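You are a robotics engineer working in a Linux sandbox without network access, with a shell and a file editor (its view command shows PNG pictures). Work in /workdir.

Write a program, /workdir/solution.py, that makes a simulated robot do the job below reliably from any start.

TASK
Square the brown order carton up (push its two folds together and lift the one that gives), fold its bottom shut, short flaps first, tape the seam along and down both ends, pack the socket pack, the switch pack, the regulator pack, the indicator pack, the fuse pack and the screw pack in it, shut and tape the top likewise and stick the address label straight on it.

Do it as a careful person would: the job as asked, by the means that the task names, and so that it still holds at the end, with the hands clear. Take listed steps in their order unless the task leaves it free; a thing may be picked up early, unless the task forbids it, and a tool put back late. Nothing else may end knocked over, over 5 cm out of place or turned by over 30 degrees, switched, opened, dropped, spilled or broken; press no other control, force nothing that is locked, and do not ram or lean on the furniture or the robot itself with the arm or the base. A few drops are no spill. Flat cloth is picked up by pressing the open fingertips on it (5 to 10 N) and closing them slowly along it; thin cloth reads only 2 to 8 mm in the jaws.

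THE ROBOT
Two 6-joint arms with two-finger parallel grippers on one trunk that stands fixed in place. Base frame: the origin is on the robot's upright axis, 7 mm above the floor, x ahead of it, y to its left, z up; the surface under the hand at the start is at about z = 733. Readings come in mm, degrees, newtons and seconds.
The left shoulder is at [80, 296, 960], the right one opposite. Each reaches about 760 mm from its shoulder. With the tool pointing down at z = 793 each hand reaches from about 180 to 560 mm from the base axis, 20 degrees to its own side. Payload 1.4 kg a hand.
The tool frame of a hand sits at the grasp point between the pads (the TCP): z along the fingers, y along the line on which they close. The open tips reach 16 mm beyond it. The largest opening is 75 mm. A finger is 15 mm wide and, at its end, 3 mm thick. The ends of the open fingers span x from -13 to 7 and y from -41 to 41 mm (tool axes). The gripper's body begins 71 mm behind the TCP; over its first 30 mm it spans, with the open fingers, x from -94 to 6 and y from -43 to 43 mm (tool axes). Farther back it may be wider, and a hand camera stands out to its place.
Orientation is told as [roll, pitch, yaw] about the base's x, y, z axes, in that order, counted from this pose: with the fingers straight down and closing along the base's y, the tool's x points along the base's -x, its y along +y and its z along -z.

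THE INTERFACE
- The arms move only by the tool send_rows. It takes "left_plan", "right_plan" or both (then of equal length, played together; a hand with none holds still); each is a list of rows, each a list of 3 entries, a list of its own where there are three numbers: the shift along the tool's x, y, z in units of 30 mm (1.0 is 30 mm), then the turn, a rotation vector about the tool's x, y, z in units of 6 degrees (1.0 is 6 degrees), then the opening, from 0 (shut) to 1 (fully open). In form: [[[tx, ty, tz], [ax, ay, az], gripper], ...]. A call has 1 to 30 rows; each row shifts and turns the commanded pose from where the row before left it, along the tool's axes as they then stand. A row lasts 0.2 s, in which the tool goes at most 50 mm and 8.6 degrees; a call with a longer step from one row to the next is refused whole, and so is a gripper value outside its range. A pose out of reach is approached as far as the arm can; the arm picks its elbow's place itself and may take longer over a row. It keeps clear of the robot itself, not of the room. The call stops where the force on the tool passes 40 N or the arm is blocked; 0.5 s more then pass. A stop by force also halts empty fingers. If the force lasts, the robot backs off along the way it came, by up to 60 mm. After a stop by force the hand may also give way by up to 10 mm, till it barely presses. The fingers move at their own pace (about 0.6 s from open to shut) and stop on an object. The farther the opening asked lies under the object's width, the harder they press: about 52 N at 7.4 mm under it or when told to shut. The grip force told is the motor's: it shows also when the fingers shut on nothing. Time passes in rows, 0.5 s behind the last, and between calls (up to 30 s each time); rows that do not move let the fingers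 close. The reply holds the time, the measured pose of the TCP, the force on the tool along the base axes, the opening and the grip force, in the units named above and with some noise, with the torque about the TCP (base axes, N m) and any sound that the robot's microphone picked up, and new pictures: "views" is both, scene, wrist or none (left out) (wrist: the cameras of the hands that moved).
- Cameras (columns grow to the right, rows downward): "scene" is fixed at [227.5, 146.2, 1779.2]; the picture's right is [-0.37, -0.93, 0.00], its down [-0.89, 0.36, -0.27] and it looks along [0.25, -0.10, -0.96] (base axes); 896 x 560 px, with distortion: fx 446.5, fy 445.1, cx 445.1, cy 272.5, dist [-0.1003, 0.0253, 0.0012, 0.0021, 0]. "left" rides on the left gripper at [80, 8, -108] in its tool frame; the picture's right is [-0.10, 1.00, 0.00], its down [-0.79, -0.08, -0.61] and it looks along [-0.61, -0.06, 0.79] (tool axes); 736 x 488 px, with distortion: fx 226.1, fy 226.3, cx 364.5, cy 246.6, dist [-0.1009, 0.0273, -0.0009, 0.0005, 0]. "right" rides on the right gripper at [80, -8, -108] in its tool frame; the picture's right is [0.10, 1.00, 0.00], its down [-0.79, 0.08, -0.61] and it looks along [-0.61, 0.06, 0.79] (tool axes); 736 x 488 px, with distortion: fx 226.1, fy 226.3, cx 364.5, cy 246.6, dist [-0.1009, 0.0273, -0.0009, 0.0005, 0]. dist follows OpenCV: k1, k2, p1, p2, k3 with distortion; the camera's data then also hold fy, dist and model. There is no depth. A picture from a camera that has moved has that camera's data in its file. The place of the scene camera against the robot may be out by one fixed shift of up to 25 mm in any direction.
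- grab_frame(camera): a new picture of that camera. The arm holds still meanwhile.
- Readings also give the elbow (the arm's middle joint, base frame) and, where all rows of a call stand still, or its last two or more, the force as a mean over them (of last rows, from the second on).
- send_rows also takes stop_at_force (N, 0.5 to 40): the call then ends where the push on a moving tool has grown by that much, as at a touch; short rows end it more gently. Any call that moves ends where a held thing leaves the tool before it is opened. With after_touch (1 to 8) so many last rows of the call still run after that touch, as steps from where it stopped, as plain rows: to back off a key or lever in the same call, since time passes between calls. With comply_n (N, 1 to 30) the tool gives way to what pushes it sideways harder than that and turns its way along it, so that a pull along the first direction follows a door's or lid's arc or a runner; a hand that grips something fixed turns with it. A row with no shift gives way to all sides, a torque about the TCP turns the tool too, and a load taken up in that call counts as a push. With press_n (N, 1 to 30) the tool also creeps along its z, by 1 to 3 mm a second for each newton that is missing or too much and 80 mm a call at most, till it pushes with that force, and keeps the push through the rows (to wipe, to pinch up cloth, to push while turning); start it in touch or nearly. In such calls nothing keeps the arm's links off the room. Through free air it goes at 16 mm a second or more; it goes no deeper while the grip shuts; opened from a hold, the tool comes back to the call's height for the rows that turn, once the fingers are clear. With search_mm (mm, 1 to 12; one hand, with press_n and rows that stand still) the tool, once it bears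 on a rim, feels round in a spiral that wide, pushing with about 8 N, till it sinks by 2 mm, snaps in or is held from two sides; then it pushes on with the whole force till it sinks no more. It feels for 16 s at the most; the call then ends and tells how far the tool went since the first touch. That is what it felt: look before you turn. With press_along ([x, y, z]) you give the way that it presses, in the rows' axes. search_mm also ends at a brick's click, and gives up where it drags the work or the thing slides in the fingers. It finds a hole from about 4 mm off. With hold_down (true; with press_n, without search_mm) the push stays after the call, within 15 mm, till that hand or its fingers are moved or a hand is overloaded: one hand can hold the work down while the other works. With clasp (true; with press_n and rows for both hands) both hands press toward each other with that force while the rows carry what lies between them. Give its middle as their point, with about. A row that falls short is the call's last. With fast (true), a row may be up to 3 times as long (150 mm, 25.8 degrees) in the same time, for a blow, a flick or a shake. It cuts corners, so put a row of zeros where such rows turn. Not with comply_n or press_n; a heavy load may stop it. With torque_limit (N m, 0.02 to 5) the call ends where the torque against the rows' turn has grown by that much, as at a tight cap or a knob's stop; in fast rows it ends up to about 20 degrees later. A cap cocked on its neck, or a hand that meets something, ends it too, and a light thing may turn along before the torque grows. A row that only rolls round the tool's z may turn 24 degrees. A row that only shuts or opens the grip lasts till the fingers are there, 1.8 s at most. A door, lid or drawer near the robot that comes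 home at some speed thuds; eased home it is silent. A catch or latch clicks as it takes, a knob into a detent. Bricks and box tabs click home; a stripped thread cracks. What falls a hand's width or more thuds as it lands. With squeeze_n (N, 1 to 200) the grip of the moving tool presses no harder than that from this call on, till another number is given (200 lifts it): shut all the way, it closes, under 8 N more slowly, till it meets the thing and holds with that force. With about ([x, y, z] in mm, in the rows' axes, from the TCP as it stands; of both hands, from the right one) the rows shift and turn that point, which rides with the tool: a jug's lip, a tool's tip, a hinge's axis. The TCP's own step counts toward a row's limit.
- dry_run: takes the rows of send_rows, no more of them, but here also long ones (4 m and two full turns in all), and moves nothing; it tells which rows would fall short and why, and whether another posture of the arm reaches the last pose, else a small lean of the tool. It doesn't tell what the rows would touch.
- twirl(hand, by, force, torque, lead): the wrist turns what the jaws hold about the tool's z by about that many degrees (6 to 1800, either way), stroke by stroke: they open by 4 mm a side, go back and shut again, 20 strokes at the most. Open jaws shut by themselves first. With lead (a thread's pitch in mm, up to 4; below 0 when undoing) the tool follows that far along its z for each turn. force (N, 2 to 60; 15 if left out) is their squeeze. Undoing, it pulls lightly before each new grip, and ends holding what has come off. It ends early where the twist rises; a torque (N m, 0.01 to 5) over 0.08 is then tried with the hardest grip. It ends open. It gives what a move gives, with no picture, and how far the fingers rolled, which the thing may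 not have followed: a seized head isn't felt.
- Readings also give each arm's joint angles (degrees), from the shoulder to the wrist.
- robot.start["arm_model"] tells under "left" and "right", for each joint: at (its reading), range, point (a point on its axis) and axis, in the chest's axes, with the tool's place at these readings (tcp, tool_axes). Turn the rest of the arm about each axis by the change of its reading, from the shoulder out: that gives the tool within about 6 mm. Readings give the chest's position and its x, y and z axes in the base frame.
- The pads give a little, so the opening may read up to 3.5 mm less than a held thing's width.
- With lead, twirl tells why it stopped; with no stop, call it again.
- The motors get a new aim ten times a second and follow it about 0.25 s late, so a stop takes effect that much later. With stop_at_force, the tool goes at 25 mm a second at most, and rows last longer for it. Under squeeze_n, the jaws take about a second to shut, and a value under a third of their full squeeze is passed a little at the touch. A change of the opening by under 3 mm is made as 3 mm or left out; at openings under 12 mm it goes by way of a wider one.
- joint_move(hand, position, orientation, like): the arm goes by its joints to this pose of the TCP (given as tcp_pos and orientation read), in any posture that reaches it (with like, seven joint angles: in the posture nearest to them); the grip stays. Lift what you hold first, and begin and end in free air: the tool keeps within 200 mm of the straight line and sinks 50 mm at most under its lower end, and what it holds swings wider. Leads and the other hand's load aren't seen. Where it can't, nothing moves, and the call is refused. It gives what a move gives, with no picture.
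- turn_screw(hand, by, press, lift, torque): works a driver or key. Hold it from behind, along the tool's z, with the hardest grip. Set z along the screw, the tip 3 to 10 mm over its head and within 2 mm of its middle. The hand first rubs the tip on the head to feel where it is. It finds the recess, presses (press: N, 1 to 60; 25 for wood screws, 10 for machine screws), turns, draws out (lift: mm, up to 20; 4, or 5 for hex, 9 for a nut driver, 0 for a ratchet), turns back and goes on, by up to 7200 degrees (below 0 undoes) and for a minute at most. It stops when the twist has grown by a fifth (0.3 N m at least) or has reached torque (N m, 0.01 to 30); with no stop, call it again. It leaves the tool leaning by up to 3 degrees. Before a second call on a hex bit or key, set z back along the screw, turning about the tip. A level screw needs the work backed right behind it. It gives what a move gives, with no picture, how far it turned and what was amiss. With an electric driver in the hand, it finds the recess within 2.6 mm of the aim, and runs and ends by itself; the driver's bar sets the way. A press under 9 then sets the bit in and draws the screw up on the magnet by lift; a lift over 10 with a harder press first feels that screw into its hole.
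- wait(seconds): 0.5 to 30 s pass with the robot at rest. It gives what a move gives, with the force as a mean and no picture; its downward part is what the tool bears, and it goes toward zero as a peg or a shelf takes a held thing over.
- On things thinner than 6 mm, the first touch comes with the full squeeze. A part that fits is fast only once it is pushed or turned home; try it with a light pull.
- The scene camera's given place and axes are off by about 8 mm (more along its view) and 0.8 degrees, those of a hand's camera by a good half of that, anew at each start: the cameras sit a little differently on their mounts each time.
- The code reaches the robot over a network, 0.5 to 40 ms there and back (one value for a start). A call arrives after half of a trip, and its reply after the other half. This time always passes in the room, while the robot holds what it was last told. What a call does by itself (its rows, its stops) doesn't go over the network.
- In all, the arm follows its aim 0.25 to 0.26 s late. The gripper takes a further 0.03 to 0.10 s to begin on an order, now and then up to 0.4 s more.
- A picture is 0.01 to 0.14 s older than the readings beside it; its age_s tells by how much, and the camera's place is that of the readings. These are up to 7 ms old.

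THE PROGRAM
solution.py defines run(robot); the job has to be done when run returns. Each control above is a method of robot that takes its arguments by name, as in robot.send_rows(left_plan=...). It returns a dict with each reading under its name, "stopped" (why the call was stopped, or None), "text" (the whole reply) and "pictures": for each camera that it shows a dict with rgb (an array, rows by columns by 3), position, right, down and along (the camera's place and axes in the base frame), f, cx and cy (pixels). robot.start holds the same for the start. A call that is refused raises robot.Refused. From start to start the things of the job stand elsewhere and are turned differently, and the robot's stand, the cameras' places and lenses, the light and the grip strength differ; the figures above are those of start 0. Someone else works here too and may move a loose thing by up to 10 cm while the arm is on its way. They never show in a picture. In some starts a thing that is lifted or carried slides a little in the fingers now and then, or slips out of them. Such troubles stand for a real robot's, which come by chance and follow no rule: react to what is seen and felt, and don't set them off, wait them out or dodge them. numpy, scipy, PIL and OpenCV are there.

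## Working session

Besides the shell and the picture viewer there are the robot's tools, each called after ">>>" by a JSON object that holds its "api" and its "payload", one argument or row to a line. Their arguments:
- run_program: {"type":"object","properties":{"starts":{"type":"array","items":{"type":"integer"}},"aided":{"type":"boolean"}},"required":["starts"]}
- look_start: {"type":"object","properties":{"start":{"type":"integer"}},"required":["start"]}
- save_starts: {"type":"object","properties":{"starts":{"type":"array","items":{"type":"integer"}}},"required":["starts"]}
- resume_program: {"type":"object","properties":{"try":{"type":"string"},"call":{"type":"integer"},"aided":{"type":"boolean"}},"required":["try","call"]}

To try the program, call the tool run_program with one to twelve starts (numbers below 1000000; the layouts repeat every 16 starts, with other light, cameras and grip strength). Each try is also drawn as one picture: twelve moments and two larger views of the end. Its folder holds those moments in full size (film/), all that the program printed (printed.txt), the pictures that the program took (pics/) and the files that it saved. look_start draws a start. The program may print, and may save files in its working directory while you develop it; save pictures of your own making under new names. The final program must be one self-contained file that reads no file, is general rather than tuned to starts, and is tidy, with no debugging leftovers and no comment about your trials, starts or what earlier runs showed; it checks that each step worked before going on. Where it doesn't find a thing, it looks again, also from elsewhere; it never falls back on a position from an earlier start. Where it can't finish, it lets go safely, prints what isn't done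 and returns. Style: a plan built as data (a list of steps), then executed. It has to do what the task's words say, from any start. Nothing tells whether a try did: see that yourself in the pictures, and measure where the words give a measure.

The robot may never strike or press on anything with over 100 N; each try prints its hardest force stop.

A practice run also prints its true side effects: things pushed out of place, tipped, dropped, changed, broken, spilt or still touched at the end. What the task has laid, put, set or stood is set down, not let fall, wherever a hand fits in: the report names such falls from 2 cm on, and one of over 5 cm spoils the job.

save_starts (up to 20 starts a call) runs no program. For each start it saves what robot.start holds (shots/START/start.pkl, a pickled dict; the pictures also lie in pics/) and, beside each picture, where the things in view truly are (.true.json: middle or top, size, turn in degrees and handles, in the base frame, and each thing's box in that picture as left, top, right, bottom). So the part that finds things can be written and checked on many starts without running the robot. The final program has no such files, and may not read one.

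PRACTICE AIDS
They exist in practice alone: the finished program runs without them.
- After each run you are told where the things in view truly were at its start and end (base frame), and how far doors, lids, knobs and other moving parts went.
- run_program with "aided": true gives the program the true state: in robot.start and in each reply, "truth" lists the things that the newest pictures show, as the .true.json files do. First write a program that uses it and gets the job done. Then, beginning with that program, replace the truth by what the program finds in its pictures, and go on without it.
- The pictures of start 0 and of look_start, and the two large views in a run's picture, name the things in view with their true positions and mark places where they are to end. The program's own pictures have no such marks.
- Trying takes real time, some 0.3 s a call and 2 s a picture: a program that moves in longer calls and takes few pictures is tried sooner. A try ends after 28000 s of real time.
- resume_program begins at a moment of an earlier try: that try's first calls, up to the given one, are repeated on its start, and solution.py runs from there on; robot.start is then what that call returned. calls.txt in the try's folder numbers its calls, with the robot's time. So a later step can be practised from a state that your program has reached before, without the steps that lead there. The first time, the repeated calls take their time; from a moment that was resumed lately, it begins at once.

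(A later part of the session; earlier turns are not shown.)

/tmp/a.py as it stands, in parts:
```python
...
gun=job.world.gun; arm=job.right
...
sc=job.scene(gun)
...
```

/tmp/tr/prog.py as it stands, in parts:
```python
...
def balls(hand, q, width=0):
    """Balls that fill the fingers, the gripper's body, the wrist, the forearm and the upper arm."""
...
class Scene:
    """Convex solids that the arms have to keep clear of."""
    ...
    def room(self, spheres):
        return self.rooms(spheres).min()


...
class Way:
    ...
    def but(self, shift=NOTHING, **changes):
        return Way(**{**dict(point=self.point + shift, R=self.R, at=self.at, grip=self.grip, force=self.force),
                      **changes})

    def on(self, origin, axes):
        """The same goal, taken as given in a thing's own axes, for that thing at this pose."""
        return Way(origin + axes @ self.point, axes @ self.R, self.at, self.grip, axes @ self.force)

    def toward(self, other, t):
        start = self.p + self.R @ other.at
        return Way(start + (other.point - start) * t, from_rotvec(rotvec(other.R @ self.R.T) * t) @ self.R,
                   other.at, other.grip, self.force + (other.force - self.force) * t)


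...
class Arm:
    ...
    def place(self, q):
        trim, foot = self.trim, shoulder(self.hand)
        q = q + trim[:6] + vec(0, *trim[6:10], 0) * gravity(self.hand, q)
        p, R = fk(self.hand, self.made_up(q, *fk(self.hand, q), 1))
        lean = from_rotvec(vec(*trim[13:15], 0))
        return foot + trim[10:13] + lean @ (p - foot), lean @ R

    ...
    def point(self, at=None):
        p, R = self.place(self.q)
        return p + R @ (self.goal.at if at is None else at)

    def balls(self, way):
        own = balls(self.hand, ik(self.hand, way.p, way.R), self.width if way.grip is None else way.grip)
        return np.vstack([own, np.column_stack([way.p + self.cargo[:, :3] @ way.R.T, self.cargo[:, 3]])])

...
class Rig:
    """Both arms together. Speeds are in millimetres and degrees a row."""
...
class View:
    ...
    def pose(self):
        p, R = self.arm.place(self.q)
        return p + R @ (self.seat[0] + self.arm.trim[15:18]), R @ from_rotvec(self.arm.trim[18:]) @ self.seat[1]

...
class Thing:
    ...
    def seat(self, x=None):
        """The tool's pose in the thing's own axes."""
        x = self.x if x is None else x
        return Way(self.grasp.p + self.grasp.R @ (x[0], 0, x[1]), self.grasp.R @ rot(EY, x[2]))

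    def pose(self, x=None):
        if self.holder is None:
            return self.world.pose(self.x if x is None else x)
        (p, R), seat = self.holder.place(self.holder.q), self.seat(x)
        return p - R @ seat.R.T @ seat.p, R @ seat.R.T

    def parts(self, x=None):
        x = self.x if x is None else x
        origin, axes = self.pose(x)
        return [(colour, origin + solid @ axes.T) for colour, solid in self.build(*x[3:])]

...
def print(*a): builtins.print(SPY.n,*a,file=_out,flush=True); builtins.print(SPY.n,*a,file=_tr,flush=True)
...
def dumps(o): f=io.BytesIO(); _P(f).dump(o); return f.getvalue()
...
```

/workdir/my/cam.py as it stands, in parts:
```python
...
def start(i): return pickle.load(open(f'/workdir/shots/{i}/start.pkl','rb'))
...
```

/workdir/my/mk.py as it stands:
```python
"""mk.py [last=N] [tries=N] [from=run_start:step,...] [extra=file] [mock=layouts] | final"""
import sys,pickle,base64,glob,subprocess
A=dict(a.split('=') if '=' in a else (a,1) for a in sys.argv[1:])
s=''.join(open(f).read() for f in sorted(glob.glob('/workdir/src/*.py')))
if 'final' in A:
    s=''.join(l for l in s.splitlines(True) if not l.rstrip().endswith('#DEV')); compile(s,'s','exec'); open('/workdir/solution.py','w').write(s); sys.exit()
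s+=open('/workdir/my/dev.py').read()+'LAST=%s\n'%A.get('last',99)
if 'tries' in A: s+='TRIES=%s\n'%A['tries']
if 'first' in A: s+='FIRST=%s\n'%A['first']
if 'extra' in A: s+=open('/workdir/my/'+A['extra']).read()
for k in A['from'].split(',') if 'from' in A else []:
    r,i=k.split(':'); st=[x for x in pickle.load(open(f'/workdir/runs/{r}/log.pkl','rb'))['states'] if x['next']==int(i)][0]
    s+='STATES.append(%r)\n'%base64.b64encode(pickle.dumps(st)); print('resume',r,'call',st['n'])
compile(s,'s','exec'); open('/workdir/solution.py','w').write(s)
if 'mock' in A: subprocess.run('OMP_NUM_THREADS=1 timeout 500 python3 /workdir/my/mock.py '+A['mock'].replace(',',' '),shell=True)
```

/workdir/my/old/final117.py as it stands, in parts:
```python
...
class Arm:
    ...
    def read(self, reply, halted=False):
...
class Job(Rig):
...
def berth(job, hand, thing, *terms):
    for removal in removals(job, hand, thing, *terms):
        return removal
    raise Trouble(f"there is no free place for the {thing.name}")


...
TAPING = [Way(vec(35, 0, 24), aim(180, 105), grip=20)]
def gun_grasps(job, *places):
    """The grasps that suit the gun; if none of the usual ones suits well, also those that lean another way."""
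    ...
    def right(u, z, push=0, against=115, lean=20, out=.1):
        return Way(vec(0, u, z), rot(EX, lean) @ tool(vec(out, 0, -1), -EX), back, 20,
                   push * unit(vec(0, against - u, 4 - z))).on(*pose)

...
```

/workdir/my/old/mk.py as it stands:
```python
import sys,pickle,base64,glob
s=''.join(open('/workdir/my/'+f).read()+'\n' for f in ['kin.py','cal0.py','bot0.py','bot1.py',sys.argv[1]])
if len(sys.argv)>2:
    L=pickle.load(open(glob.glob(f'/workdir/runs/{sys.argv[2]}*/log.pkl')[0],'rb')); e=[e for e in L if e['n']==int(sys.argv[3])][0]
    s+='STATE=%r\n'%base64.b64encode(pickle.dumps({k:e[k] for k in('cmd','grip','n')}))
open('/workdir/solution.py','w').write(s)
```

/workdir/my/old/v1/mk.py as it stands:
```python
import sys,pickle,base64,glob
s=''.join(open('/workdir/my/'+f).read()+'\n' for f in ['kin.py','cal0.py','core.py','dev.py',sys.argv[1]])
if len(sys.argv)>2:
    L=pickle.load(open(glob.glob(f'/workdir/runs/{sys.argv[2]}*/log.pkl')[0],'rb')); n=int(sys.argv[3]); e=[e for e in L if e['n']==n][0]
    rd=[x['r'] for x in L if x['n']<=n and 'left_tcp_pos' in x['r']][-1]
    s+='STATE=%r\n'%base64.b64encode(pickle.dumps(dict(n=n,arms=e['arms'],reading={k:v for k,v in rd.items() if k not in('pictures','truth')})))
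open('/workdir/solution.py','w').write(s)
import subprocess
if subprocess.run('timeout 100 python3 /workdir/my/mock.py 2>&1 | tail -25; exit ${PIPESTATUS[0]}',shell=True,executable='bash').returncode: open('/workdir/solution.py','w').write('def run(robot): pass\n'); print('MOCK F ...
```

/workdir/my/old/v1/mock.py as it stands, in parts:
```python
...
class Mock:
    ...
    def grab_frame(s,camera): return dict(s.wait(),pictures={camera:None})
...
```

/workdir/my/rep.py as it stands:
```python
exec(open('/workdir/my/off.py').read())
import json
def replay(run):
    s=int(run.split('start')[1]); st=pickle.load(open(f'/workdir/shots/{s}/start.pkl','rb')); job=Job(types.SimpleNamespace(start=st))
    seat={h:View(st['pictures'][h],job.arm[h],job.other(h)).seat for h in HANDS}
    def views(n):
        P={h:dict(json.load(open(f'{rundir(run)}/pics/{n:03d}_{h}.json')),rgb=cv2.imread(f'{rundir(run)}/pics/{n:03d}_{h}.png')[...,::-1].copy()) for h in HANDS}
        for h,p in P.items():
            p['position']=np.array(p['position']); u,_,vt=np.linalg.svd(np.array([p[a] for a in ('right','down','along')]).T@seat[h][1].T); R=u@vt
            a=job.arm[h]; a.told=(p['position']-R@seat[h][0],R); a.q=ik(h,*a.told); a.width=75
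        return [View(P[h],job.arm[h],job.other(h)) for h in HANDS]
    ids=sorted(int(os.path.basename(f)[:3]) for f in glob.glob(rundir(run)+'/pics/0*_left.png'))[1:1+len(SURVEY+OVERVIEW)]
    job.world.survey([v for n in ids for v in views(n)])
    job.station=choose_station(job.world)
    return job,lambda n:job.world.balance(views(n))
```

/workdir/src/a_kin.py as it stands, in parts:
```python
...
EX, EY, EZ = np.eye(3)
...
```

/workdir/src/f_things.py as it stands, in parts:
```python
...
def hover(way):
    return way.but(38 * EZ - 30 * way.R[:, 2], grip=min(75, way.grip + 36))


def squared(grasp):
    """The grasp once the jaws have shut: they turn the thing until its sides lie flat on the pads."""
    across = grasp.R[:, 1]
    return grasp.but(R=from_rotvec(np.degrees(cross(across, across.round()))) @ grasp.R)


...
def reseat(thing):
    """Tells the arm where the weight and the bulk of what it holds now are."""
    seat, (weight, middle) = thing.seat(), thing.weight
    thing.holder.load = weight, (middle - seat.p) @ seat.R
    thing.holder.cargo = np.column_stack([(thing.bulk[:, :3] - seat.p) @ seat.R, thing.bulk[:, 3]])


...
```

View /workdir/runs/120_start245/film.png

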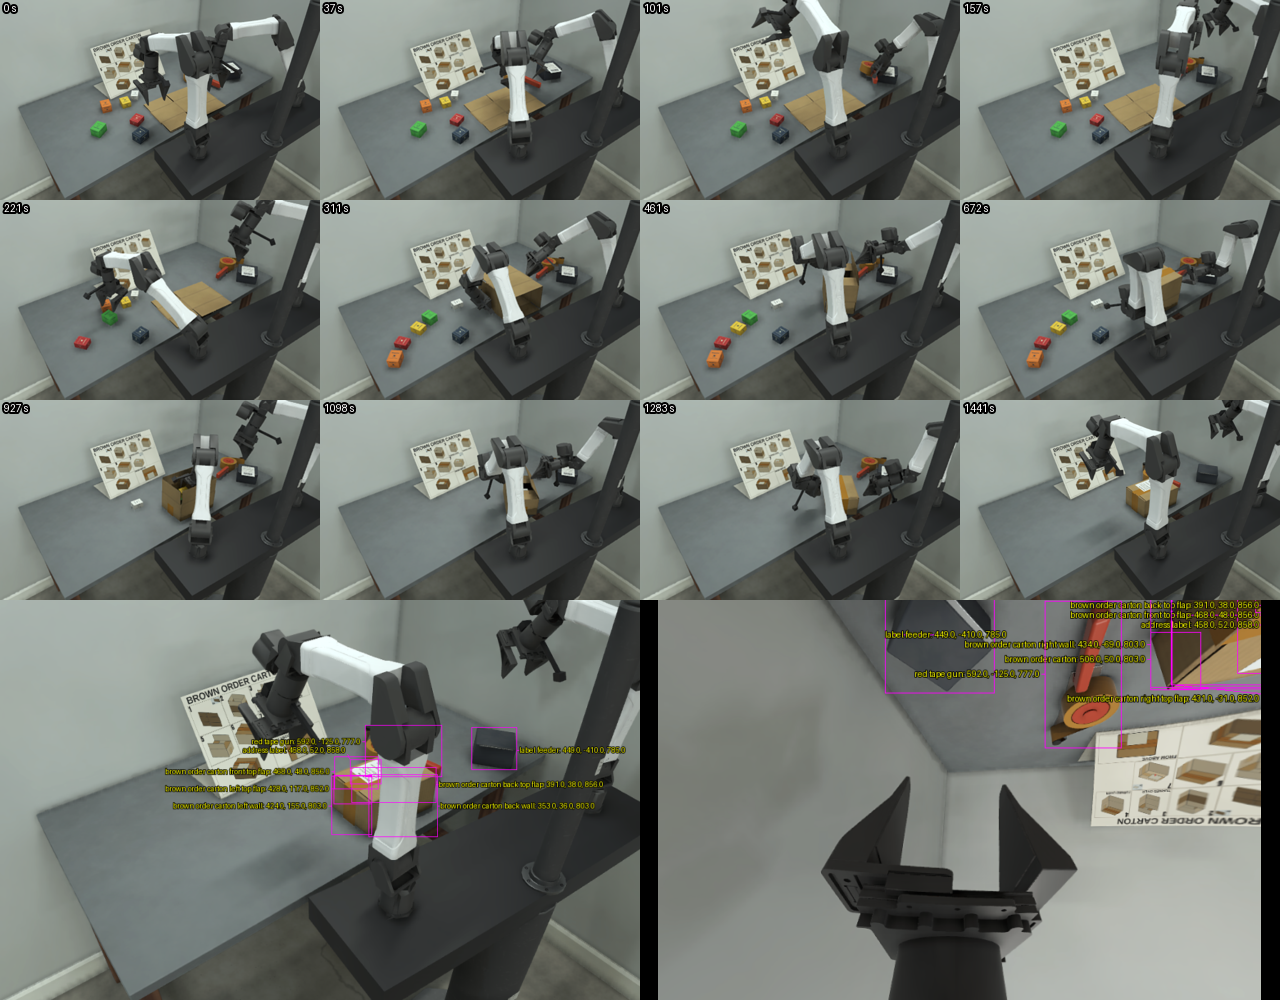

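View /workdir/my/m.png

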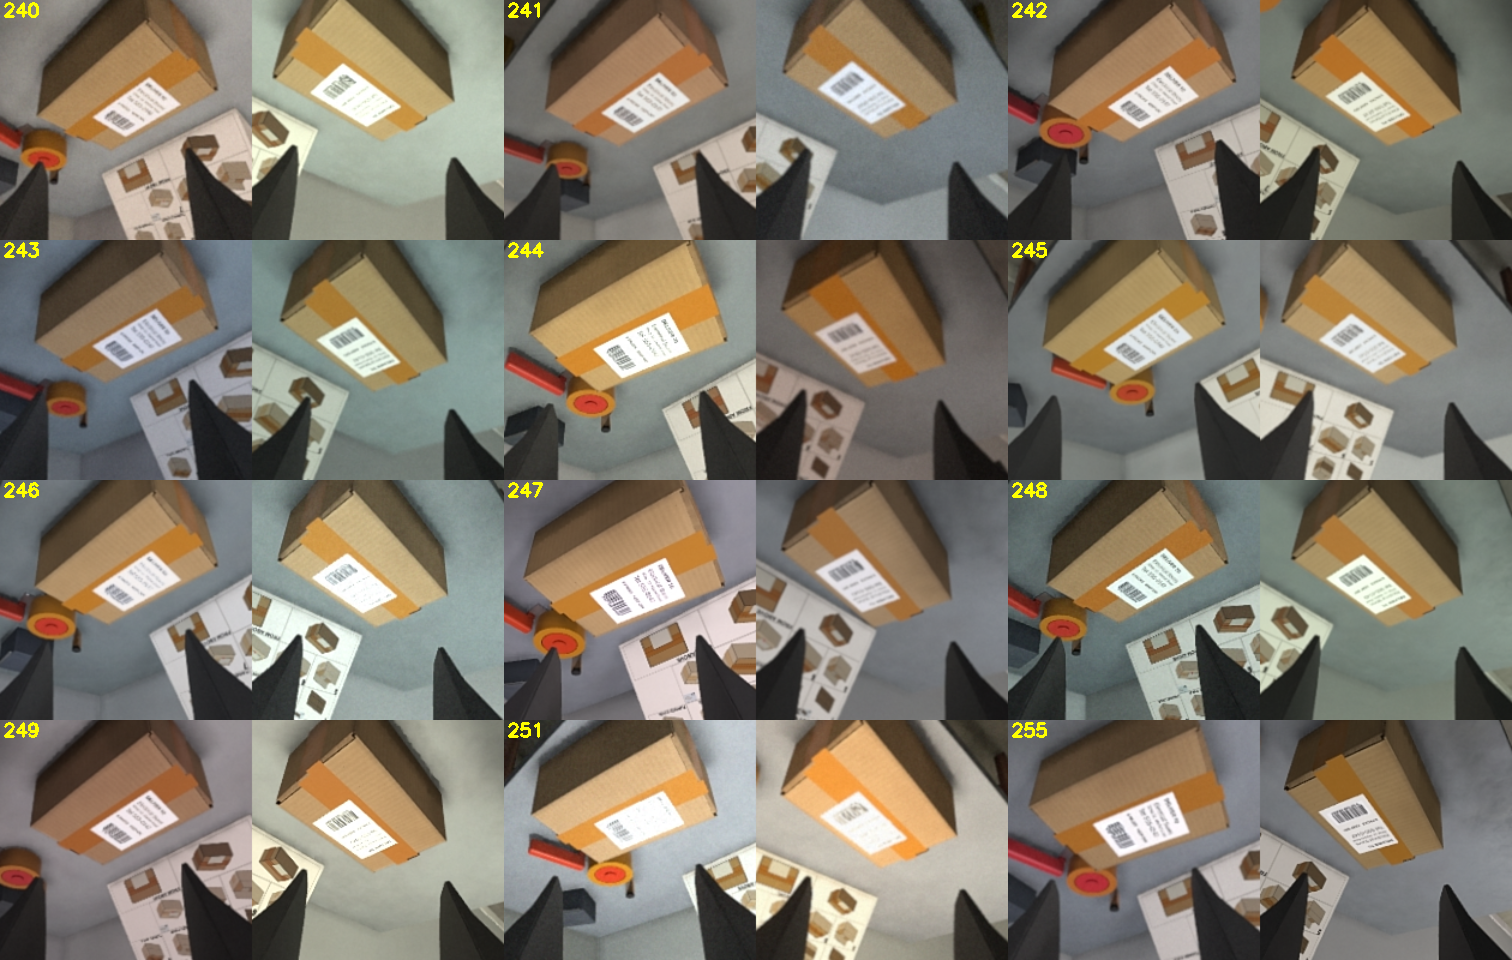

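```bash
cd /workdir && python3 - <<'E'
import cv2,glob,numpy as np
F=sorted(glob.glob('runs/120_start245/film/*.png'))[1:4]
ims=[cv2.imread(f) for f in F]; h,w=ims[0].shape[:2]; print(h,w)
cv2.imwrite('my/m2.png',np.hstack([cv2.resize(i[int(.05*h):int(.6*h),int(.55*w):int(.9*w)],(520,510),interpolation=cv2.INTER_CUBIC) for i in ims]))
E
sed -n 200,215p src/f_things.py; sed -n 1,124p src/e_job.py; sed -n 205,258p src/b_arm.py
```

```text
400 640
        take_gun(job, grasp)
        put(job, gun, x)
    for grasp in gun_grasps(job, job.gun_home)[:1]:
        take_gun(job, grasp)
        put(job, gun, job.gun_home)
        job.find(gun, job.views("right"))
    if norm((gun.x - job.gun_home)[:2]) > 20 or abs(wrap(gun.x[2] - job.gun_home[2])) > 10:
        raise Trouble("the tape gun is not back in its place")


# ---------------------------------------------------------------- the packs

PACK_SQUEEZE = 14
# Where each pack is set down in the carton (across, along, over the table); and the fingers' pitch, lean and place on it.
# All stay out of the arcs through which the short flaps are over-bent. Those on the far side lie crosswise.
SLOTS = {"socket pack": (32, 29, 5, 95, 15, -9), "switch pack": (32, -21, 5, 76, 15, -2),


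# ---------------------------------------------------------------- getting about and looking

HOME = (-10, 0, 90, 60, 90, 0)
VIAS = [HOME, (-30, 10, 90, 10, 60, 0), (15, -10, 80, 50, 90, 0)]
# Postures that show the table from many sides, so that the arms' own errors come out.
SURVEY = [(12, 14, 147, -34, 43, 58), (52, -16, 136, 17, 110, 49), (4, 30, 101, -8, 24, 91), (4, 36, 91, 79, 55, 77),
          (-23, 27, 110, 73, 64, 33), (21, 30, 83, 39, 51, 13), (-19, 40, 78, 67, 26, -78), (-34, -12, 142, -5, 22, -67),
          (-23, 9, 137, -21, 48, -63), (23, 30, 87, 55, 52, -107), (44, -15, 137, 49, 116, -108)]
OVERVIEW = [(20, -8, 112, 60, 128, -96), (40, 9, 70, 79, 119, -101), (1, 14, 50, 78, 118, -79)]


class Job(Rig):
    """The robot together with what it knows of the room."""

    def __init__(self, robot):
        super().__init__(robot)
        self.world = World(self.arm)
        self.station = self.gun_home = None

    def other(self, hand):
        return self.right if hand == "left" else self.left

    def scene(self, *without):
        return Scene([BODY, self.world.tabletop(0, 900, -1700, 50, -60, 0), *self.world.solids(*without)])

    def ease(self, hand, ways, scene, skip=TIP_BALLS):
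        """How well some poses suit the arm: the least of its room and of twice its joints' slack."""
        arm = self.arm[hand]
        ease = 2 * min(map(arm.slack, ways))
        return ease - 100 if ease < 0 else min(ease, *(scene.room(arm.balls(way)[skip:ARM_BALLS]) for way in ways))

    def easiest(self, hand, make, options, *without, enough=16):
        """Of the options for a function that makes ways, the first that suits well, or else the best."""
        scene = self.scene(*without)
        ease, ways = first_good(((self.ease(hand, ways, scene), ways) for ways in itertools.starmap(make, options)), enough)
        if ease < 8 or VERBOSE: print('  !ease', hand, round(ease))  #DEV
        return ways

    def easiest_pair(self, make, shared, options, *without, enough=16):
        """The same for both hands, which also have to agree on one of the shared options."""
        scene = self.scene(*without)

        def pair(choice):
            eases, ways = zip(*(first_good(((self.ease(hand, ways, scene), ways) for option in options
                                            for ways in [make(hand, choice, *option)]), enough) for hand in HANDS))
            return min(eases), dict(zip(HANDS, ways))

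        ease, ways = first_good(map(pair, shared), enough)
        if ease < 8 or VERBOSE: print('  !ease', round(ease), [(w[0].point, round(-57 * math.asin(w[0].R[2, 2]))) for w in ways.values()])  #DEV
        return ways

    def route(self, hand, goal, others):
        """The shortest chain of joint moves that keeps clear of the room and of the other arm's balls."""
        arm, scene = self.arm[hand], self.scene()
        ends = [arm.goal.but(force=NOTHING), goal]
        vias = [end.but(up * EZ - back * end.R[:, 2]) for end in ends for up, back in ((35, 0), (70, 0), (150, 0), (40, 80))]
        vias += [arm.posture(arm.joints(end) - (0, lift, 0, 0, 0, 0)) for end in ends for lift in (9, 20, 45)]
        nodes = ends + [via.but(grip=goal.grip) for via in vias + list(map(arm.posture, VIAS)) if arm.slack(via) > 1]
        joints = list(map(arm.joints, nodes))

        def rooms(way):
            grip = goal.grip if norm(way.p - arm.goal.p) > 70 else None
            spheres = arm.balls(way.but(grip=grip))
            return vec(*scene.rooms(spheres), apart(spheres, others) - 15, arm.leeway(arm.joints(way), grip) + 8)

        tight = [(end.p, np.minimum(rooms(end), 16) - 4) for end in ends]

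        def needed(way):
            return np.minimum(22, np.min([had + .12 * norm(way.p - p) for p, had in tight], 0))

        @lru_cache(None)
        def spare(i, j):
            ways = map(arm.posture, np.linspace(joints[i], joints[j], 3 + int(length(i, j) / 3)))
            return min((rooms(way) - needed(way)).min() for way in ways)

        def length(i, j):
            return norm((joints[i] - joints[j]) * (1, 1, 1, .6, .5, .4))

        chains = [(0, *between, 1) for count in range(3) for between in itertools.permutations(range(2, len(nodes)), count)]
        chains.sort(key=lambda stops: sum(map(length, stops, stops[1:])) + 5 * len(stops))
        best = first_good(((min(map(spare, stops, stops[1:])), stops) for stops in chains), 0)
        if best[0] < 0 or tight[1][1].min() < 1: print('  !route', hand, round(best[0]), best[1], [round(t[1].min()) + 4 for t in tight], goal.point)  #DEV
        if best[0] < -25:
            raise Trouble(f"the {hand} hand has no free way")
        return [nodes[i] for i in best[1][1:]]

    def travel(self, **goals):
        """Through free air; both hands go at once where they cannot meet."""
        where = {hand: arm.balls(arm.goal) for hand, arm in self.arm.items()}
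        paths = {}
        for hand in sorted(goals, key=lambda hand: -apart(self.arm[hand].balls(goals[hand]), where[self.other(hand).hand])):
            arm = self.arm[hand]
            pace = (28, 4.5) if arm.load[0] > 2 else (38, 6.8)
            paths[hand] = arm.swing(self.route(hand, goals[hand], where[self.other(hand).hand]), *pace)
            where[hand] = arm.balls(goals[hand])
        if len(paths) == 2 and all(apart(*(self.arm[hand].balls(path[min(i, len(path) - 1)]) for hand, path in paths.items())) > 40
                                   for i in range(max(map(len, paths.values())))):
            self.play(paths)
        else:
            for hand, path in paths.items():
                self.play({hand: path})
        for hand in goals:
            if norm(self.arm[hand].point() - self.arm[hand].goal.point) > 18:
                raise Trouble(f"the {hand} hand is held up")

    def go_home(self, *hands):
        self.travel(**{hand: self.arm[hand].posture(HOME) for hand in hands})

    def shoot(self, *hands):
        pictures = self.pictures(hands)
        return [View(pictures[hand], self.arm[hand], self.other(hand)) for hand in hands]

    def views(self, *hands):
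        return self.world.balance(self.shoot(*hands))

    def gaze(self, hand, target):
        """A pose from which the hand's camera looks down on the target."""
        line = (target - shoulder(hand)) * (1, 1, 0)
        radius = np.clip(norm(line) - 310, 150, 280)
        eye = shoulder(hand) * (1, 1, 0) + unit(line) * radius + (self.world.level + 390) * EZ
        return Way(eye, aim(bearing(line), min(76, bearing((norm(line) - radius, eye[2] - target[2])) + 16)), CAMERA, 75)

class Rig:
    """Both arms together. Speeds are in millimetres and degrees a row."""

    def __init__(self, robot):
        self.robot, self.heard = robot, ""
        self.arm = {hand: Arm(hand, robot.start) for hand in HANDS}
        self.left, self.right = self.arm.values()

    def play(self, paths, **options):
        count = max(map(len, paths.values()))
        paths = {hand: (path + path[-1:] * count)[:count] for hand, path in paths.items()}
        aims = {hand: self.arm[hand].aims(path) for hand, path in paths.items()}
        beats = []
        for i in range(count):
            stride = max(self.arm[hand].stride(q[i], q[i + 1]) for hand, q in aims.items())
            parts = 1 if stride < 1 else math.ceil(1.3 * stride)
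            beats += [(i, (k + 1) / parts) for k in range(parts)]
        for first in range(0, len(beats), 30):
            reply = self.call("send_rows", **options, **{
                hand + "_plan": [self.arm[hand].row(q[i] + (q[i + 1] - q[i]) * t, paths[hand][i].grip)
                                 for i, t in beats[first:first + 30]] for hand, q in aims.items()})
        return reply

    def call(self, control, **arguments):
        try:
            reply = getattr(self.robot, control)(**arguments)
        except self.robot.Refused as refusal:
            for arm in self.arm.values():
                arm.sent = arm.told
            raise Trouble(f"the robot refused a move: {refusal}") from None
        self.heard += "".join(line for line in reply["text"].splitlines() if line.startswith("heard"))
        stopped = reply["stopped"] or ("out of reach" in reply["text"] and "a pose was out of reach")
        for arm in self.arm.values():
            arm.read(reply, bool(stopped))
        if stopped:
            raise Trouble(stopped)
        return reply

    def move(self, speed=30, turn=6, **routes):
        """Straight legs through each hand's ways; the hands keep in step."""
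        routes = {hand: [self.arm[hand].goal] + listed(route) for hand, route in routes.items()}
        paths = {hand: [] for hand in routes}
        for i in range(1, max(map(len, routes.values()))):
            legs = {hand: (route + route[-1:] * i)[i - 1:i + 1] for hand, route in routes.items()}
            count = max(self.arm[hand].steps(a, b, speed, turn) for hand, (a, b) in legs.items())
            for hand, (a, b) in legs.items():
                paths[hand] += [a.toward(b, (k + 1) / count) for k in range(count)]
        self.play(paths)

    def swing(self, speed=38, turn=6.8, **routes):
        """By the joints, for long ways through free air."""
        self.play({hand: self.arm[hand].swing(listed(route), speed, turn) for hand, route in routes.items()})

    def jaws(self, hand, grip, rows=4, **options):
```

View /workdir/my/m2.png

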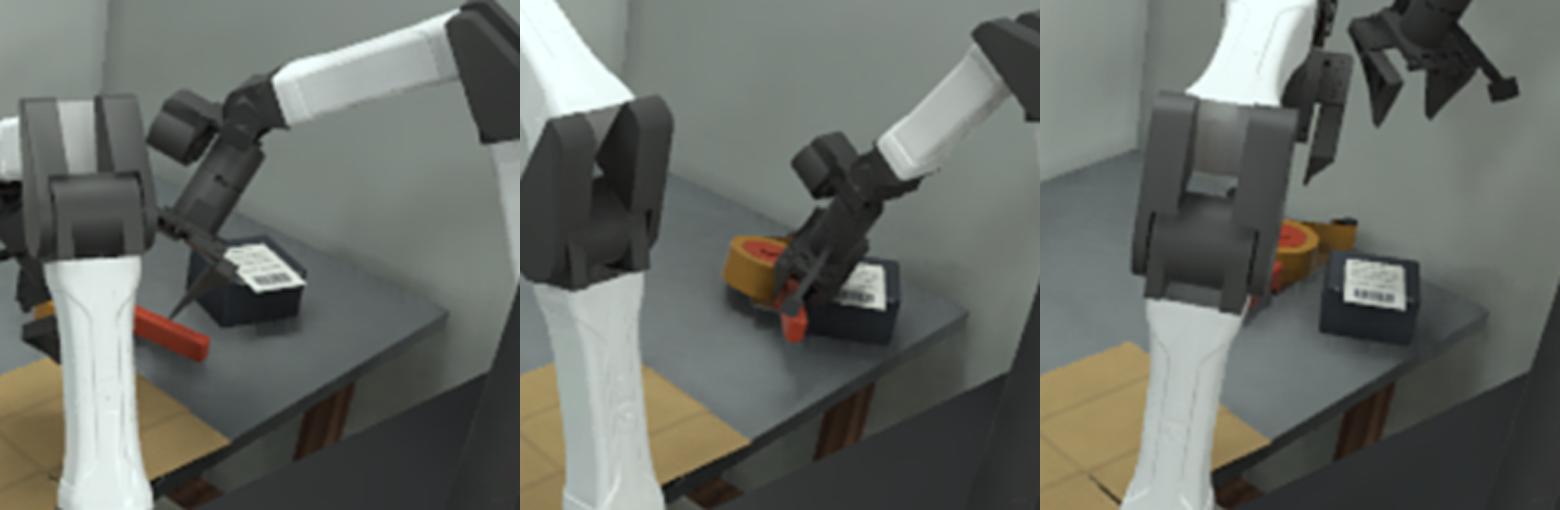

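```bash
cd /workdir && cmp solution.py my/old/final117.py && cat > solution.py <<'E'
def run(robot):
    print([l for l in robot.start["text"].splitlines() if l.startswith(("right_tcp", "right_ori", "right_grip", "right_con", "right_ft", "heard"))])
    for camera in ("right", "scene"):
        for t in robot.grab_frame(camera=camera).get("truth", []):
            if "gun" in t["name"] or "feeder" in t["name"]:
                print(camera, t)
E
cat > /tmp/r.py <<'E'
exec(open('/workdir/my/rep.py').read())
job,views=replay('120_start245'); W=job.world
print('level',W.level,'gun',W.gun.x,'feeder',W.feeder.x,'station',job.station,'trim',job.right.trim[:6].round(1))
g,x=berth(job,"right",W.gun,gun_grasps(job),TAPING,range(72,289,12),30); print(g.p,g.R[:,2],x)
pickle.dump(dumps(job),open('/tmp/job245.pkl','wb'))
E
timeout 200 python3 /tmp/r.py
```

```text
Traceback (most recent call last):
  File "/tmp/r.py", line 2, in <module>
    job,views=replay('120_start245'); W=job.world
              ~~~~~~^^^^^^^^^^^^^^^^
  File "<string>", line 4, in replay
FileNotFoundError: [Errno 2] No such file or directory: '/workdir/shots/245/start.pkl'
```

>>> {"api": "resume_program", "payload": {
  "try": "120_start245",
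  "call": 34,
  "aided": true
}}

```text
start 245: the program ran to its end; ended at 89 s after 2 calls; force stops 0; side effects: do gun is still touched; picture: runs/121_start245/film.png
truly, at the start (base frame, mm): brown order carton middle [426.0, 162.0, 750.0], turned -88.0 degrees; socket pack middle [473.0, 557.0, 770.0], turned 34.0 degrees; brown order carton inside top [379.0, 161.0, 826.0], turned -88.0 degrees; switch pack middle [337.0, 404.0, 770.0], turned -160.0 degrees; regulator pack middle [625.0, 460.0, 769.0], turned 81.0 degrees; indicator pack middle [448.0, 366.0, 762.0], turned -151.0 degrees; fuse pack middle [607.0, 355.0, 764.0], turned 84.0 degrees; screw pack middle [641.0, 280.0, 763.0], turned 57.0 degrees; address label middle [515.0, -336.0, 823.0], turned -105.0 degrees; brown order carton back bottom flap middle [339.0, 10.0, 759.0], turned to 0.0 degrees (shut 90.0, open 0.0); brown order carton right bottom flap middle [344.0, -25.0, 752.0], turned to -0.0 degrees (shut 90.0, open 0.0); brown order carton front bottom flap middle [335.0, 160.0, 750.0], turned to 0.0 degrees (shut 90.0, open 0.0); brown order carton left bottom flap middle [338.0, 195.0, 756.0], turned to 0.0 degrees (shut 90.0, open 0.0); brown order carton back wall middle [430.0, 13.0, 759.0], turned to 178.0 degrees (shut 90.0, open 0.0); brown order carton left wall middle [425.0, 198.0, 756.0], turned to 2.0 degrees (shut 90.0, open 0.0); brown order carton left top flap middle [513.0, 200.0, 756.0], turned to 0.0 degrees (shut 90.0, open 0.0)
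truly, at the end (base frame, mm): brown order carton middle [426.0, 162.0, 750.0], turned -88.0 degrees; socket pack middle [473.0, 557.0, 770.0], turned 34.0 degrees; brown order carton inside top [379.0, 161.0, 826.0], turned -88.0 degrees; switch pack middle [337.0, 404.0, 770.0], turned -160.0 degrees; regulator pack middle [625.0, 460.0, 769.0], turned 81.0 degrees; indicator pack middle [448.0, 366.0, 762.0], turned -151.0 degrees; fuse pack middle [607.0, 355.0, 764.0], turned 84.0 degrees; screw pack middle [641.0, 280.0, 763.0], turned 57.0 degrees; address label middle [515.0, -336.0, 823.0], turned -105.0 degrees; red tape gun middle [576.0, -131.0, 837.0], turned 14.0 degrees; brown order carton right top flap middle [519.0, -20.0, 752.0], turned to -0.0 degrees (shut 90.0, open 0.0); brown order carton right wall middle [431.0, -23.0, 752.0], turned to 2.0 degrees (shut 90.0, open 0.0); label feeder middle [540.0, -343.0, 785.0], turned -105.0 degrees; brown order carton back top flap middle [522.0, 15.0, 759.0], turned to 0.0 degrees (shut 90.0, open 0.0); brown order carton back wall middle [430.0, 13.0, 759.0], turned to 178.0 degrees (shut 90.0, open 0.0); brown order carton right bottom flap middle [344.0, -25.0, 752.0], turned to -0.0 degrees (shut 90.0, open 0.0)
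truly, parts that move: brown order carton back bottom flap turns from 90 (shut) to 0 (open) degrees: 0 at the start, 0 to 0 on the way, 0 at the end; brown order carton right bottom flap turns from 90 (shut) to 0 (open) degrees: -0 at the start, -0 to -0 on the way, -0 at the end; brown order carton front bottom flap turns from 90 (shut) to 0 (open) degrees: 0 at the start, 0 to 0 on the way, 0 at the end; brown order carton left bottom flap turns from 90 (shut) to 0 (open) degrees: 0 at the start, 0 to 0 on the way, 0 at the end; brown order carton back wall turns from 90 (shut) to 0 (open) degrees: 178 at the start, 178 to 178 on the way, 178 at the end; brown order carton left wall turns from 90 (shut) to 0 (open) degrees: 2 at the start, 2 to 2 on the way, 2 at the end; brown order carton left top flap turns from 90 (shut) to 0 (open) degrees: 0 at the start, 0 to 0 on the way, 0 at the end; brown order carton front top flap turns from 90 (shut) to 0 (open) degrees: 0 at the start, 0 to 0 on the way, 0 at the end
['right_tcp_pos: [525.5, -168.0, 826.3]', 'right_orientation: [-0.6, -16.5, 16.1]', 'right_contact_force: [-0.5, 0.1, -5.3]', 'right_ft_torque: [-0.14, 0.31, -0.05]', 'right_grip_width: 21.8']
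right {'name': 'red tape gun', 'centre': [576.0, -131.0, 837.0], 'size': [307.0, 125.0, 58.0], 'yaw': 14.0, 'tilt': 1, 'foot_top_z': [805.0, 869.0], 'handles': [[490.0, -171.0, 839.0]]}
right {'name': 'label feeder', 'centre': [540.0, -343.0, 785.0], 'size': [120.0, 118.0, 75.0], 'yaw': -105.0, 'tilt': 0, 'foot_top_z': [748.0, 823.0]}
scene {'name': 'red tape gun', 'centre': [576.0, -131.0, 837.0], 'size': [307.0, 125.0, 58.0], 'yaw': 14.0, 'tilt': 1, 'foot_top_z': [805.0, 869.0], 'handles': [[490.0, -171.0, 839.0]]}
scene {'name': 'label feeder', 'centre': [540.0, -343.0, 785.0], 'size': [120.0, 118.0, 75.0], 'yaw': -105.0, 'tilt': 0, 'foot_top_z': [748.0, 823.0]}
```

>>> {"api": "resume_program", "payload": {
  "try": "120_start245",
  "call": 35,
  "aided": true
}}

```text
start 245: the program ran to its end; ended at 95 s after 2 calls; force stops 0; side effects: do gun is still touched; picture: runs/122_start245/film.png
truly, at the start (base frame, mm): brown order carton middle [426.0, 162.0, 750.0], turned -88.0 degrees; socket pack middle [473.0, 557.0, 770.0], turned 34.0 degrees; brown order carton inside top [379.0, 161.0, 826.0], turned -88.0 degrees; switch pack middle [337.0, 404.0, 770.0], turned -160.0 degrees; regulator pack middle [625.0, 460.0, 769.0], turned 81.0 degrees; indicator pack middle [448.0, 366.0, 762.0], turned -151.0 degrees; fuse pack middle [607.0, 355.0, 764.0], turned 84.0 degrees; screw pack middle [641.0, 280.0, 763.0], turned 57.0 degrees; address label middle [515.0, -336.0, 823.0], turned -105.0 degrees; brown order carton back bottom flap middle [339.0, 10.0, 759.0], turned to 0.0 degrees (shut 90.0, open 0.0); brown order carton right bottom flap middle [344.0, -25.0, 752.0], turned to -0.0 degrees (shut 90.0, open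 0.0); brown order carton front bottom flap middle [335.0, 160.0, 750.0], turned to 0.0 degrees (shut 90.0, open 0.0); brown order carton left bottom flap middle [338.0, 195.0, 756.0], turned to 0.0 degrees (shut 90.0, open 0.0); brown order carton back wall middle [430.0, 13.0, 759.0], turned to 178.0 degrees (shut 90.0, open 0.0); brown order carton left wall middle [425.0, 198.0, 756.0], turned to 2.0 degrees (shut 90.0, open 0.0); brown order carton left top flap middle [513.0, 200.0, 756.0], turned to 0.0 degrees (shut 90.0, open 0.0)
truly, at the end (base frame, mm): brown order carton middle [426.0, 162.0, 750.0], turned -88.0 degrees; socket pack middle [473.0, 557.0, 770.0], turned 34.0 degrees; brown order carton inside top [379.0, 161.0, 826.0], turned -88.0 degrees; switch pack middle [337.0, 404.0, 770.0], turned -160.0 degrees; regulator pack middle [625.0, 460.0, 769.0], turned 81.0 degrees; indicator pack middle [448.0, 366.0, 762.0], turned -151.0 degrees; fuse pack middle [607.0, 355.0, 764.0], turned 84.0 degrees; screw pack middle [641.0, 280.0, 763.0], turned 57.0 degrees; address label middle [435.0, -387.0, 823.0], turned -136.0 degrees; red tape gun middle [504.0, -318.0, 865.0], turned -49.0 degrees; label feeder middle [452.0, -406.0, 785.0], turned -136.0 degrees; brown order carton right bottom flap middle [344.0, -25.0, 752.0], turned to -0.0 degrees (shut 90.0, open 0.0); brown order carton back wall middle [430.0, 13.0, 759.0], turned to 178.0 degrees (shut 90.0, open 0.0); brown order carton back top flap middle [522.0, 15.0, 759.0], turned to 0.0 degrees (shut 90.0, open 0.0); brown order carton back bottom flap middle [339.0, 10.0, 759.0], turned to 0.0 degrees (shut 90.0, open 0.0)
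truly, parts that move: brown order carton back bottom flap turns from 90 (shut) to 0 (open) degrees: 0 at the start, 0 to 0 on the way, 0 at the end; brown order carton right bottom flap turns from 90 (shut) to 0 (open) degrees: -0 at the start, -0 to -0 on the way, -0 at the end; brown order carton front bottom flap turns from 90 (shut) to 0 (open) degrees: 0 at the start, 0 to 0 on the way, 0 at the end; brown order carton left bottom flap turns from 90 (shut) to 0 (open) degrees: 0 at the start, 0 to 0 on the way, 0 at the end; brown order carton back wall turns from 90 (shut) to 0 (open) degrees: 178 at the start, 178 to 178 on the way, 178 at the end; brown order carton left wall turns from 90 (shut) to 0 (open) degrees: 2 at the start, 2 to 2 on the way, 2 at the end; brown order carton left top flap turns from 90 (shut) to 0 (open) degrees: 0 at the start, 0 to 0 on the way, 0 at the end; brown order carton right top flap turns from 90 (shut) to 0 (open) degrees: -0 at the start, -0 to -0 on the way, -0 at the end
['right_tcp_pos: [449.4, -287.0, 875.0]', 'right_orientation: [16.2, -19.3, -72.6]', 'right_contact_force: [3.5, 8.9, 8.5]', 'right_ft_torque: [0.05, -0.57, 0.84]', 'right_grip_width: 22.4']
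right {'name': 'red tape gun', 'centre': [504.0, -318.0, 865.0], 'size': [307.0, 125.0, 58.0], 'yaw': -49.0, 'tilt': 41, 'foot_top_z': [743.0, 988.0], 'handles': [[436.0, -263.0, 902.0]]}
right {'name': 'label feeder', 'centre': [452.0, -406.0, 785.0], 'size': [120.0, 118.0, 75.0], 'yaw': -136.0, 'tilt': 0, 'foot_top_z': [748.0, 823.0]}
scene {'name': 'red tape gun', 'centre': [504.0, -318.0, 865.0], 'size': [307.0, 125.0, 58.0], 'yaw': -49.0, 'tilt': 41, 'foot_top_z': [743.0, 988.0], 'handles': [[436.0, -263.0, 902.0]]}
scene {'name': 'label feeder', 'centre': [452.0, -406.0, 785.0], 'size': [120.0, 118.0, 75.0], 'yaw': -136.0, 'tilt': 0, 'foot_top_z': [748.0, 823.0]}
```

```bash
cd /workdir && cp my/old/final117.py solution.py && ls -d runs/12[1-9]* && ls runs/12[1-9]*/pics runs/12[1-9]*/film | tr '\n' ' '
```

```text
runs/121_start245
runs/122_start245
runs/121_start245/film: 00_0s.png 01_7s.png 02_14s.png 03_20s.png 04_25s.png 05_31s.png 06_43s.png 07_49s.png 08_83s.png 09_89s.png 10_89s.png 11_89s.png  runs/121_start245/pics: 046_right.json 046_right.png 047_scene.json 047_scene.png  runs/122_start245/film: 00_87s.png 01_87s.png 02_94s.png 03_94s.png 04_94s.png 05_94s.png 06_95s.png 07_95s.png 08_95s.png 09_95s.png 10_95s.png 11_95s.png  runs/122_start245/pics: 048_right.json 048_right.png 049_scene.json 049_scene.png 
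```

>>> {"api": "save_starts", "payload": {
  "starts": [245]
}}

```text
shots/245: start.pkl, pics/000_scene.true.json, pics/000_right.true.json, pics/000_left.true.json
```

```bash
cd /workdir && cat >> /tmp/r.py <<'E'
gun=W.gun; arm=job.right; a=hover(g.on(*gun.pose())).but(grip=0)
gun.holder,gun.grasp,gun.source,gun.x=arm,squared(g),gun.x,np.zeros(3); reseat(gun)
b=hover(gun.seat().but(grip=0).on(*W.pose(x))).but(grip=0); sc=Scene([s for _,s in W.feeder.parts()])
for up in (0,30,45): print(up,[round(sc.room(arm.balls(a.toward(b,t).but(up*EZ)))) for t in np.linspace(0,1,21)])
E
timeout 200 python3 /tmp/r.py; cat my/mock.py | cut -c1-330; cat my/ma.sh; grep -h "settled\|tape gun has slid\|tape gun does not" runs/09*/trace.txt runs/1*/trace.txt | cut -c1-150; ls runs/09*/trace.txt runs/1*/trace.txt | wc -l
```

```text
level 749.6363103669415 gun [504 -174 15] feeder [510 -341 -16] station [425 30 0] trim [-1 -1 1 -7 -0 1]
[35 0 24] [0 0 -1] [352 -315 285]
0 [55, 61, 58, 49, 49, 40, 18, -5, -8, -8, -8, -9, -9, -8, -8, -8, -8, -8, -8, -8, 5]
30 [55, 61, 58, 51, 50, 40, 22, 22, 21, 21, 21, 21, 21, 21, 22, 22, 22, 22, 22, 22, 22]
45 [55, 61, 58, 51, 50, 40, 36, 36, 36, 36, 36, 36, 36, 36, 36, 37, 37, 37, 37, 37, 37]
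"""Flow mock: beliefs are true, arms follow their goals."""
import sys,os,pickle,resource,time
src=open(os.environ.get('PROG','/workdir/solution.py')).read()
for L in [int(a) for a in sys.argv[1:]]:
    os.makedirs(f'/tmp/mock{L}',exist_ok=True); os.chdir(f'/tmp/mock{L}')
    exec(compile(src,os.environ.get('PROG','/workdir/solution.py'),'exec')); STATES=[]; TRIES=1; VERBOSE=os.environ.get('V')
    def to_rpy(R): M=R@DOWN; return [bearing((M[2,2],M[2,1])),-math.degrees(math.asin(np.clip(M[2,0],-1,1))),bearing(M[:,0])]
    class Mock:
        class Refused(Exception): pass
        def __init__(s): s.start=pickle.load(open(f'/workdir/shots/{L}/start.pkl','rb')); s.r=dict(s.start,stopped=None,text='',pictures={}); s.r.pop('truth',0); s.start=dict(s.r)
        def send_rows(s,**k):
            for h,a in SPY.job.arm.items():
                for t,r,g in k.get(h+'_plan',[]):
                    assert np.linalg.norm(t)*30<=50 and np.linalg.norm(r)*6<=8.6; s.r[h+'_grip_width']=g*75
                if h+'_plan' in k:
                    q=a.q_goal+(ik(h,*a.sent)-a.q_goal)*FLEX/(1+FLEX); p,R=fk(h,q)
                    if h=='right' and norm(a.goal.force)>14: p=p+10*unit(a.goal.force)
                    s.r[h+'_tcp_pos'],s.r[h+'_orientation']=p.tolist(),to_rpy(R); n=len(k[h+'_plan'])
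            return s.wait(.2*n+.5)
        def wait(s,seconds): s.r['time']+=seconds; SPY.job.heard='rip,'*18+'snap'; return dict(s.r)
        def joint_move(s,**k): return s.wait(1)
    def _survey(W,views):
        W.level,X,tr,W.board.x,W.corner=pickle.load(open(f'/tmp/cal{L}.pkl','rb'))
        for t,x in zip(W.things,X): t.x=x
        for a,x in zip(W.arms.values(),tr): a.trim=x
    World.survey=_survey; World.find=lambda *a,**k:True; World.balance=lambda s,v:v; holds=lambda *a:True; refine=lambda *a,**k:1; note=lambda *a:0; cover=lambda *a,**k:0; lies_inside=lambda *a:True; _offs=itertools.cycle((20,-20,0)); off_middle=lambda j,p,v:next(_offs) if SLOTS[p.name][2]>40 else 0; label_pose=lambda *a:NOTHING
    Job.shoot=lambda s,*h:(s.pictures(h),list(h))[1]; World.tell_stance=lambda s,v:0
    if os.path.exists('/workdir/my/mockx.py'): exec(open('/workdir/my/mockx.py').read())
    def _play(job,paths,old=Rig.play,**k):
        if SPY.step:
            W=job.world; S={'body':Scene([BODY]),'wall':Scene(W.solids()[:1]),'table':Scene([W.tabletop(0,900,-1700,0,-60,0)]),**{t.name:Scene([s for _,s in t.parts()]) for t in W.things+[W.board] if not t.holder and not(t is W.carton and make_plan()[SPY.step][1] in(fold_flaps,square_up,bring_carton,roll_over))}}; worst={}
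            for i in range(max(map(len,paths.values()))):
                B={h:a.balls(paths[h][min(i,len(paths[h])-1)] if h in paths else a.goal) for h,a in job.arm.items()}
                v={'hands':apart(*B.values())-10}
                for h in paths:
                    w=paths[h][min(i,len(paths[h])-1)]; q=job.arm[h].joints(w); v[h[0]+'-guard']=job.arm[h].leeway(q+job.arm[h].strain(q,w),w.grip)
                    for n,sc in S.items():
                        if sc.room(B[h][4:ARM_BALLS])<2: j=min(range(4,ARM_BALLS),key=lambda j:sc.room(B[h][j:j+1])); v[f'{h[0]}{j}-{n}']=sc.room(B[h][j:j+1])
                for n,x in v.items(): worst[n]=min(worst.get(n,99),x)
            bad={n:round(x) for n,x in worst.items() if x<2 and n not in('r6-tape gun','r7-tape gun','l4-carton')}
            seen=job.__dict__.setdefault('bad',{}); bad={n:x for n,x in bad.items() if x<seen.get((SPY.step,n),9)-2}; seen.update({(SPY.step,n):x for n,x in bad.items()})
            if bad: print('  !near',*['%s %d'%k for k in sorted(bad.items(),key=lambda k:k[1])[:3]])
        return old(job,paths,**k)
    Rig.play=_play
    try: run(Mock())
    finally:
        step=''; builtins.print('--- layout',L); shown=0
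        for l in open('out.txt'):
            l=l.rstrip().split(' ',1)[1]
            if l.startswith('=='): step=l.split()[1]
            if (os.environ.get('V') or not l.startswith(('== ','   ','  stage')) or step=='end') and shown<int(os.environ.get('N',30)): builtins.print(step,l[:170]); shown+=1
#!/bin/bash
# mock on all layouts, two at once
cd /workdir/my; python3 mk.py tries=3 "$@" || exit 1
export OMP_NUM_THREADS=1 N=60
timeout 560 python3 mock.py 0 1 2 3 4 5 6 7 > /tmp/ma0.txt 2>&1 & timeout 560 python3 mock.py 8 9 10 11 12 13 14 15 > /tmp/ma1.txt 2>&1; wait
cat /tmp/ma0.txt /tmp/ma1.txt | grep -vE "slot|park |draw |l20|l5-c|l6-c|l8-c|l9-c|r4-c|r5-c|took|down |stage|route right -[1-5] |== end" | tr '\n' ' ' | sed 's/--- layout/\n/g; s/  */ /g' | cut -c1-${W:-330}
168 tape the bottom seam: the tape gun has slid in the jaws
494 tape the top seam: the tape gun has slid in the jaws
500 tape the top seam: the tape gun does not come down
494 tape the top seam: the tape gun has slid in the jaws
501   !settled [11 -15 29] 22.3 held err [-4 1 31]
524   !settled [12 -12 24] 22.3 held err [-5 1 25]
101
```

```bash
cd /workdir && sed -n 55,100p my/dev.py | cut -c1-260; cat > my/x_stage.py <<'E'
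def _staged(job,paths,old=Rig.play,**k):
    if not(job.world.gun.holder and list(paths)==['right'] and len(paths['right'])>14 and not k): return old(job,paths,**k)
    P=paths['right']
    for i in range(0,len(P),3):
        r=old(job,{'right':P[i:i+3]}); a=job.right; t=[t for t in job.robot.grab_frame(camera='right')['truth'] if 'gun' in t['name'] or 'feeder' in t['name']]
        print('   row',i,len(P),a.point()-a.goal.point,(a.place(a.q)[1]-a.goal.R)@a.cargo[-1,:3],[(x['centre'],x['tilt']) for x in t],r['right_ft_torque'])
    return r
Rig.play=_staged
E
python3 my/mk.py last=1 tries=1 extra=x_stage.py
```

```text
        if isinstance(o,(type,types.FunctionType)) and o is not partial and globals().get(o.__name__) is o: return o.__name__
class _U(pickle.Unpickler):
    def persistent_load(s,k): return globals()[k]
def dumps(o): f=io.BytesIO(); _P(f).dump(o); return f.getvalue()
def loads(b): return _U(io.BytesIO(b)).load()
def _pictures(job,hands,old=Rig.pictures):
    P=old(job,hands); heard,job.heard=job.heard,''
    SPY.log.append(dict(n=SPY.n,job=dumps(job),truth=now(),pictures={h:{k:v for k,v in p.items() if k!='rgb'} for h,p in P.items()})); job.heard=heard
    return P
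Rig.pictures=_pictures
STATES=[]; LAST=99; FIRST=None
def before(job,i): pass
def after(job): pass
def run(robot):
    global SPY
    SPY=Spy(robot); plan=make_plan(); first=0; t0=time.time(); saved=[]
    if STATES:
        st=min((pickle.loads(base64.b64decode(s)) for s in STATES),key=lambda s:abs(s['time']-robot.start['time'])+sum(abs(s['tcp'][h]-robot.start[h+'_tcp_pos']).max() for h in HANDS))
        job,first,SPY.n=loads(st['job']),st['next'] if FIRST is None else FIRST,st['n']
        print('resumed',round(st['time']-robot.start['time'],1),[st['tcp'][h]-robot.start[h+'_tcp_pos'] for h in HANDS])
        for a in job.arm.values(): a.read(robot.start)
        J=Job(SPY)
        for o,n in [(job,J),(job.world,J.world)]+[(a,b) for a in job.world.packs+job.world.things for b in J.world.things if a.name==b.name]:
            for k,v in vars(n).items(): vars(o).setdefault(k,v)
    else: job=Job(SPY)
    SPY.job=job
    try:
        for i,step in list(enumerate(plan))[first:LAST+1]:
            SPY.step=i; print('==',i,step[0],'t%d real %d'%(SPY.last['time'],time.time()-t0)); before(job,i)
            if not carry_out(job,step): print('FAILED'); return
            if i==0 and SPY.T:
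                W=job.world; W.gauge=gauge(W,SPY.T); print('  gauge',W.gauge,'corner',W.corner,'station',job.station,*[terr(t,SPY.T)[4:] for t in W.things])
            job.heard=''; saved.append(dict(job=dumps(job),next=i+1,n=SPY.n,time=SPY.last['time'],tcp={h:a.told[0] for h,a in job.arm.items()}))
        after(job)
    except SystemExit: pass
    finally:
        print('== end t%d real %d'%(SPY.last['time'],time.time()-t0)); pickle.dump(dict(states=saved,shots=SPY.log),open('log.pkl','wb'))
```

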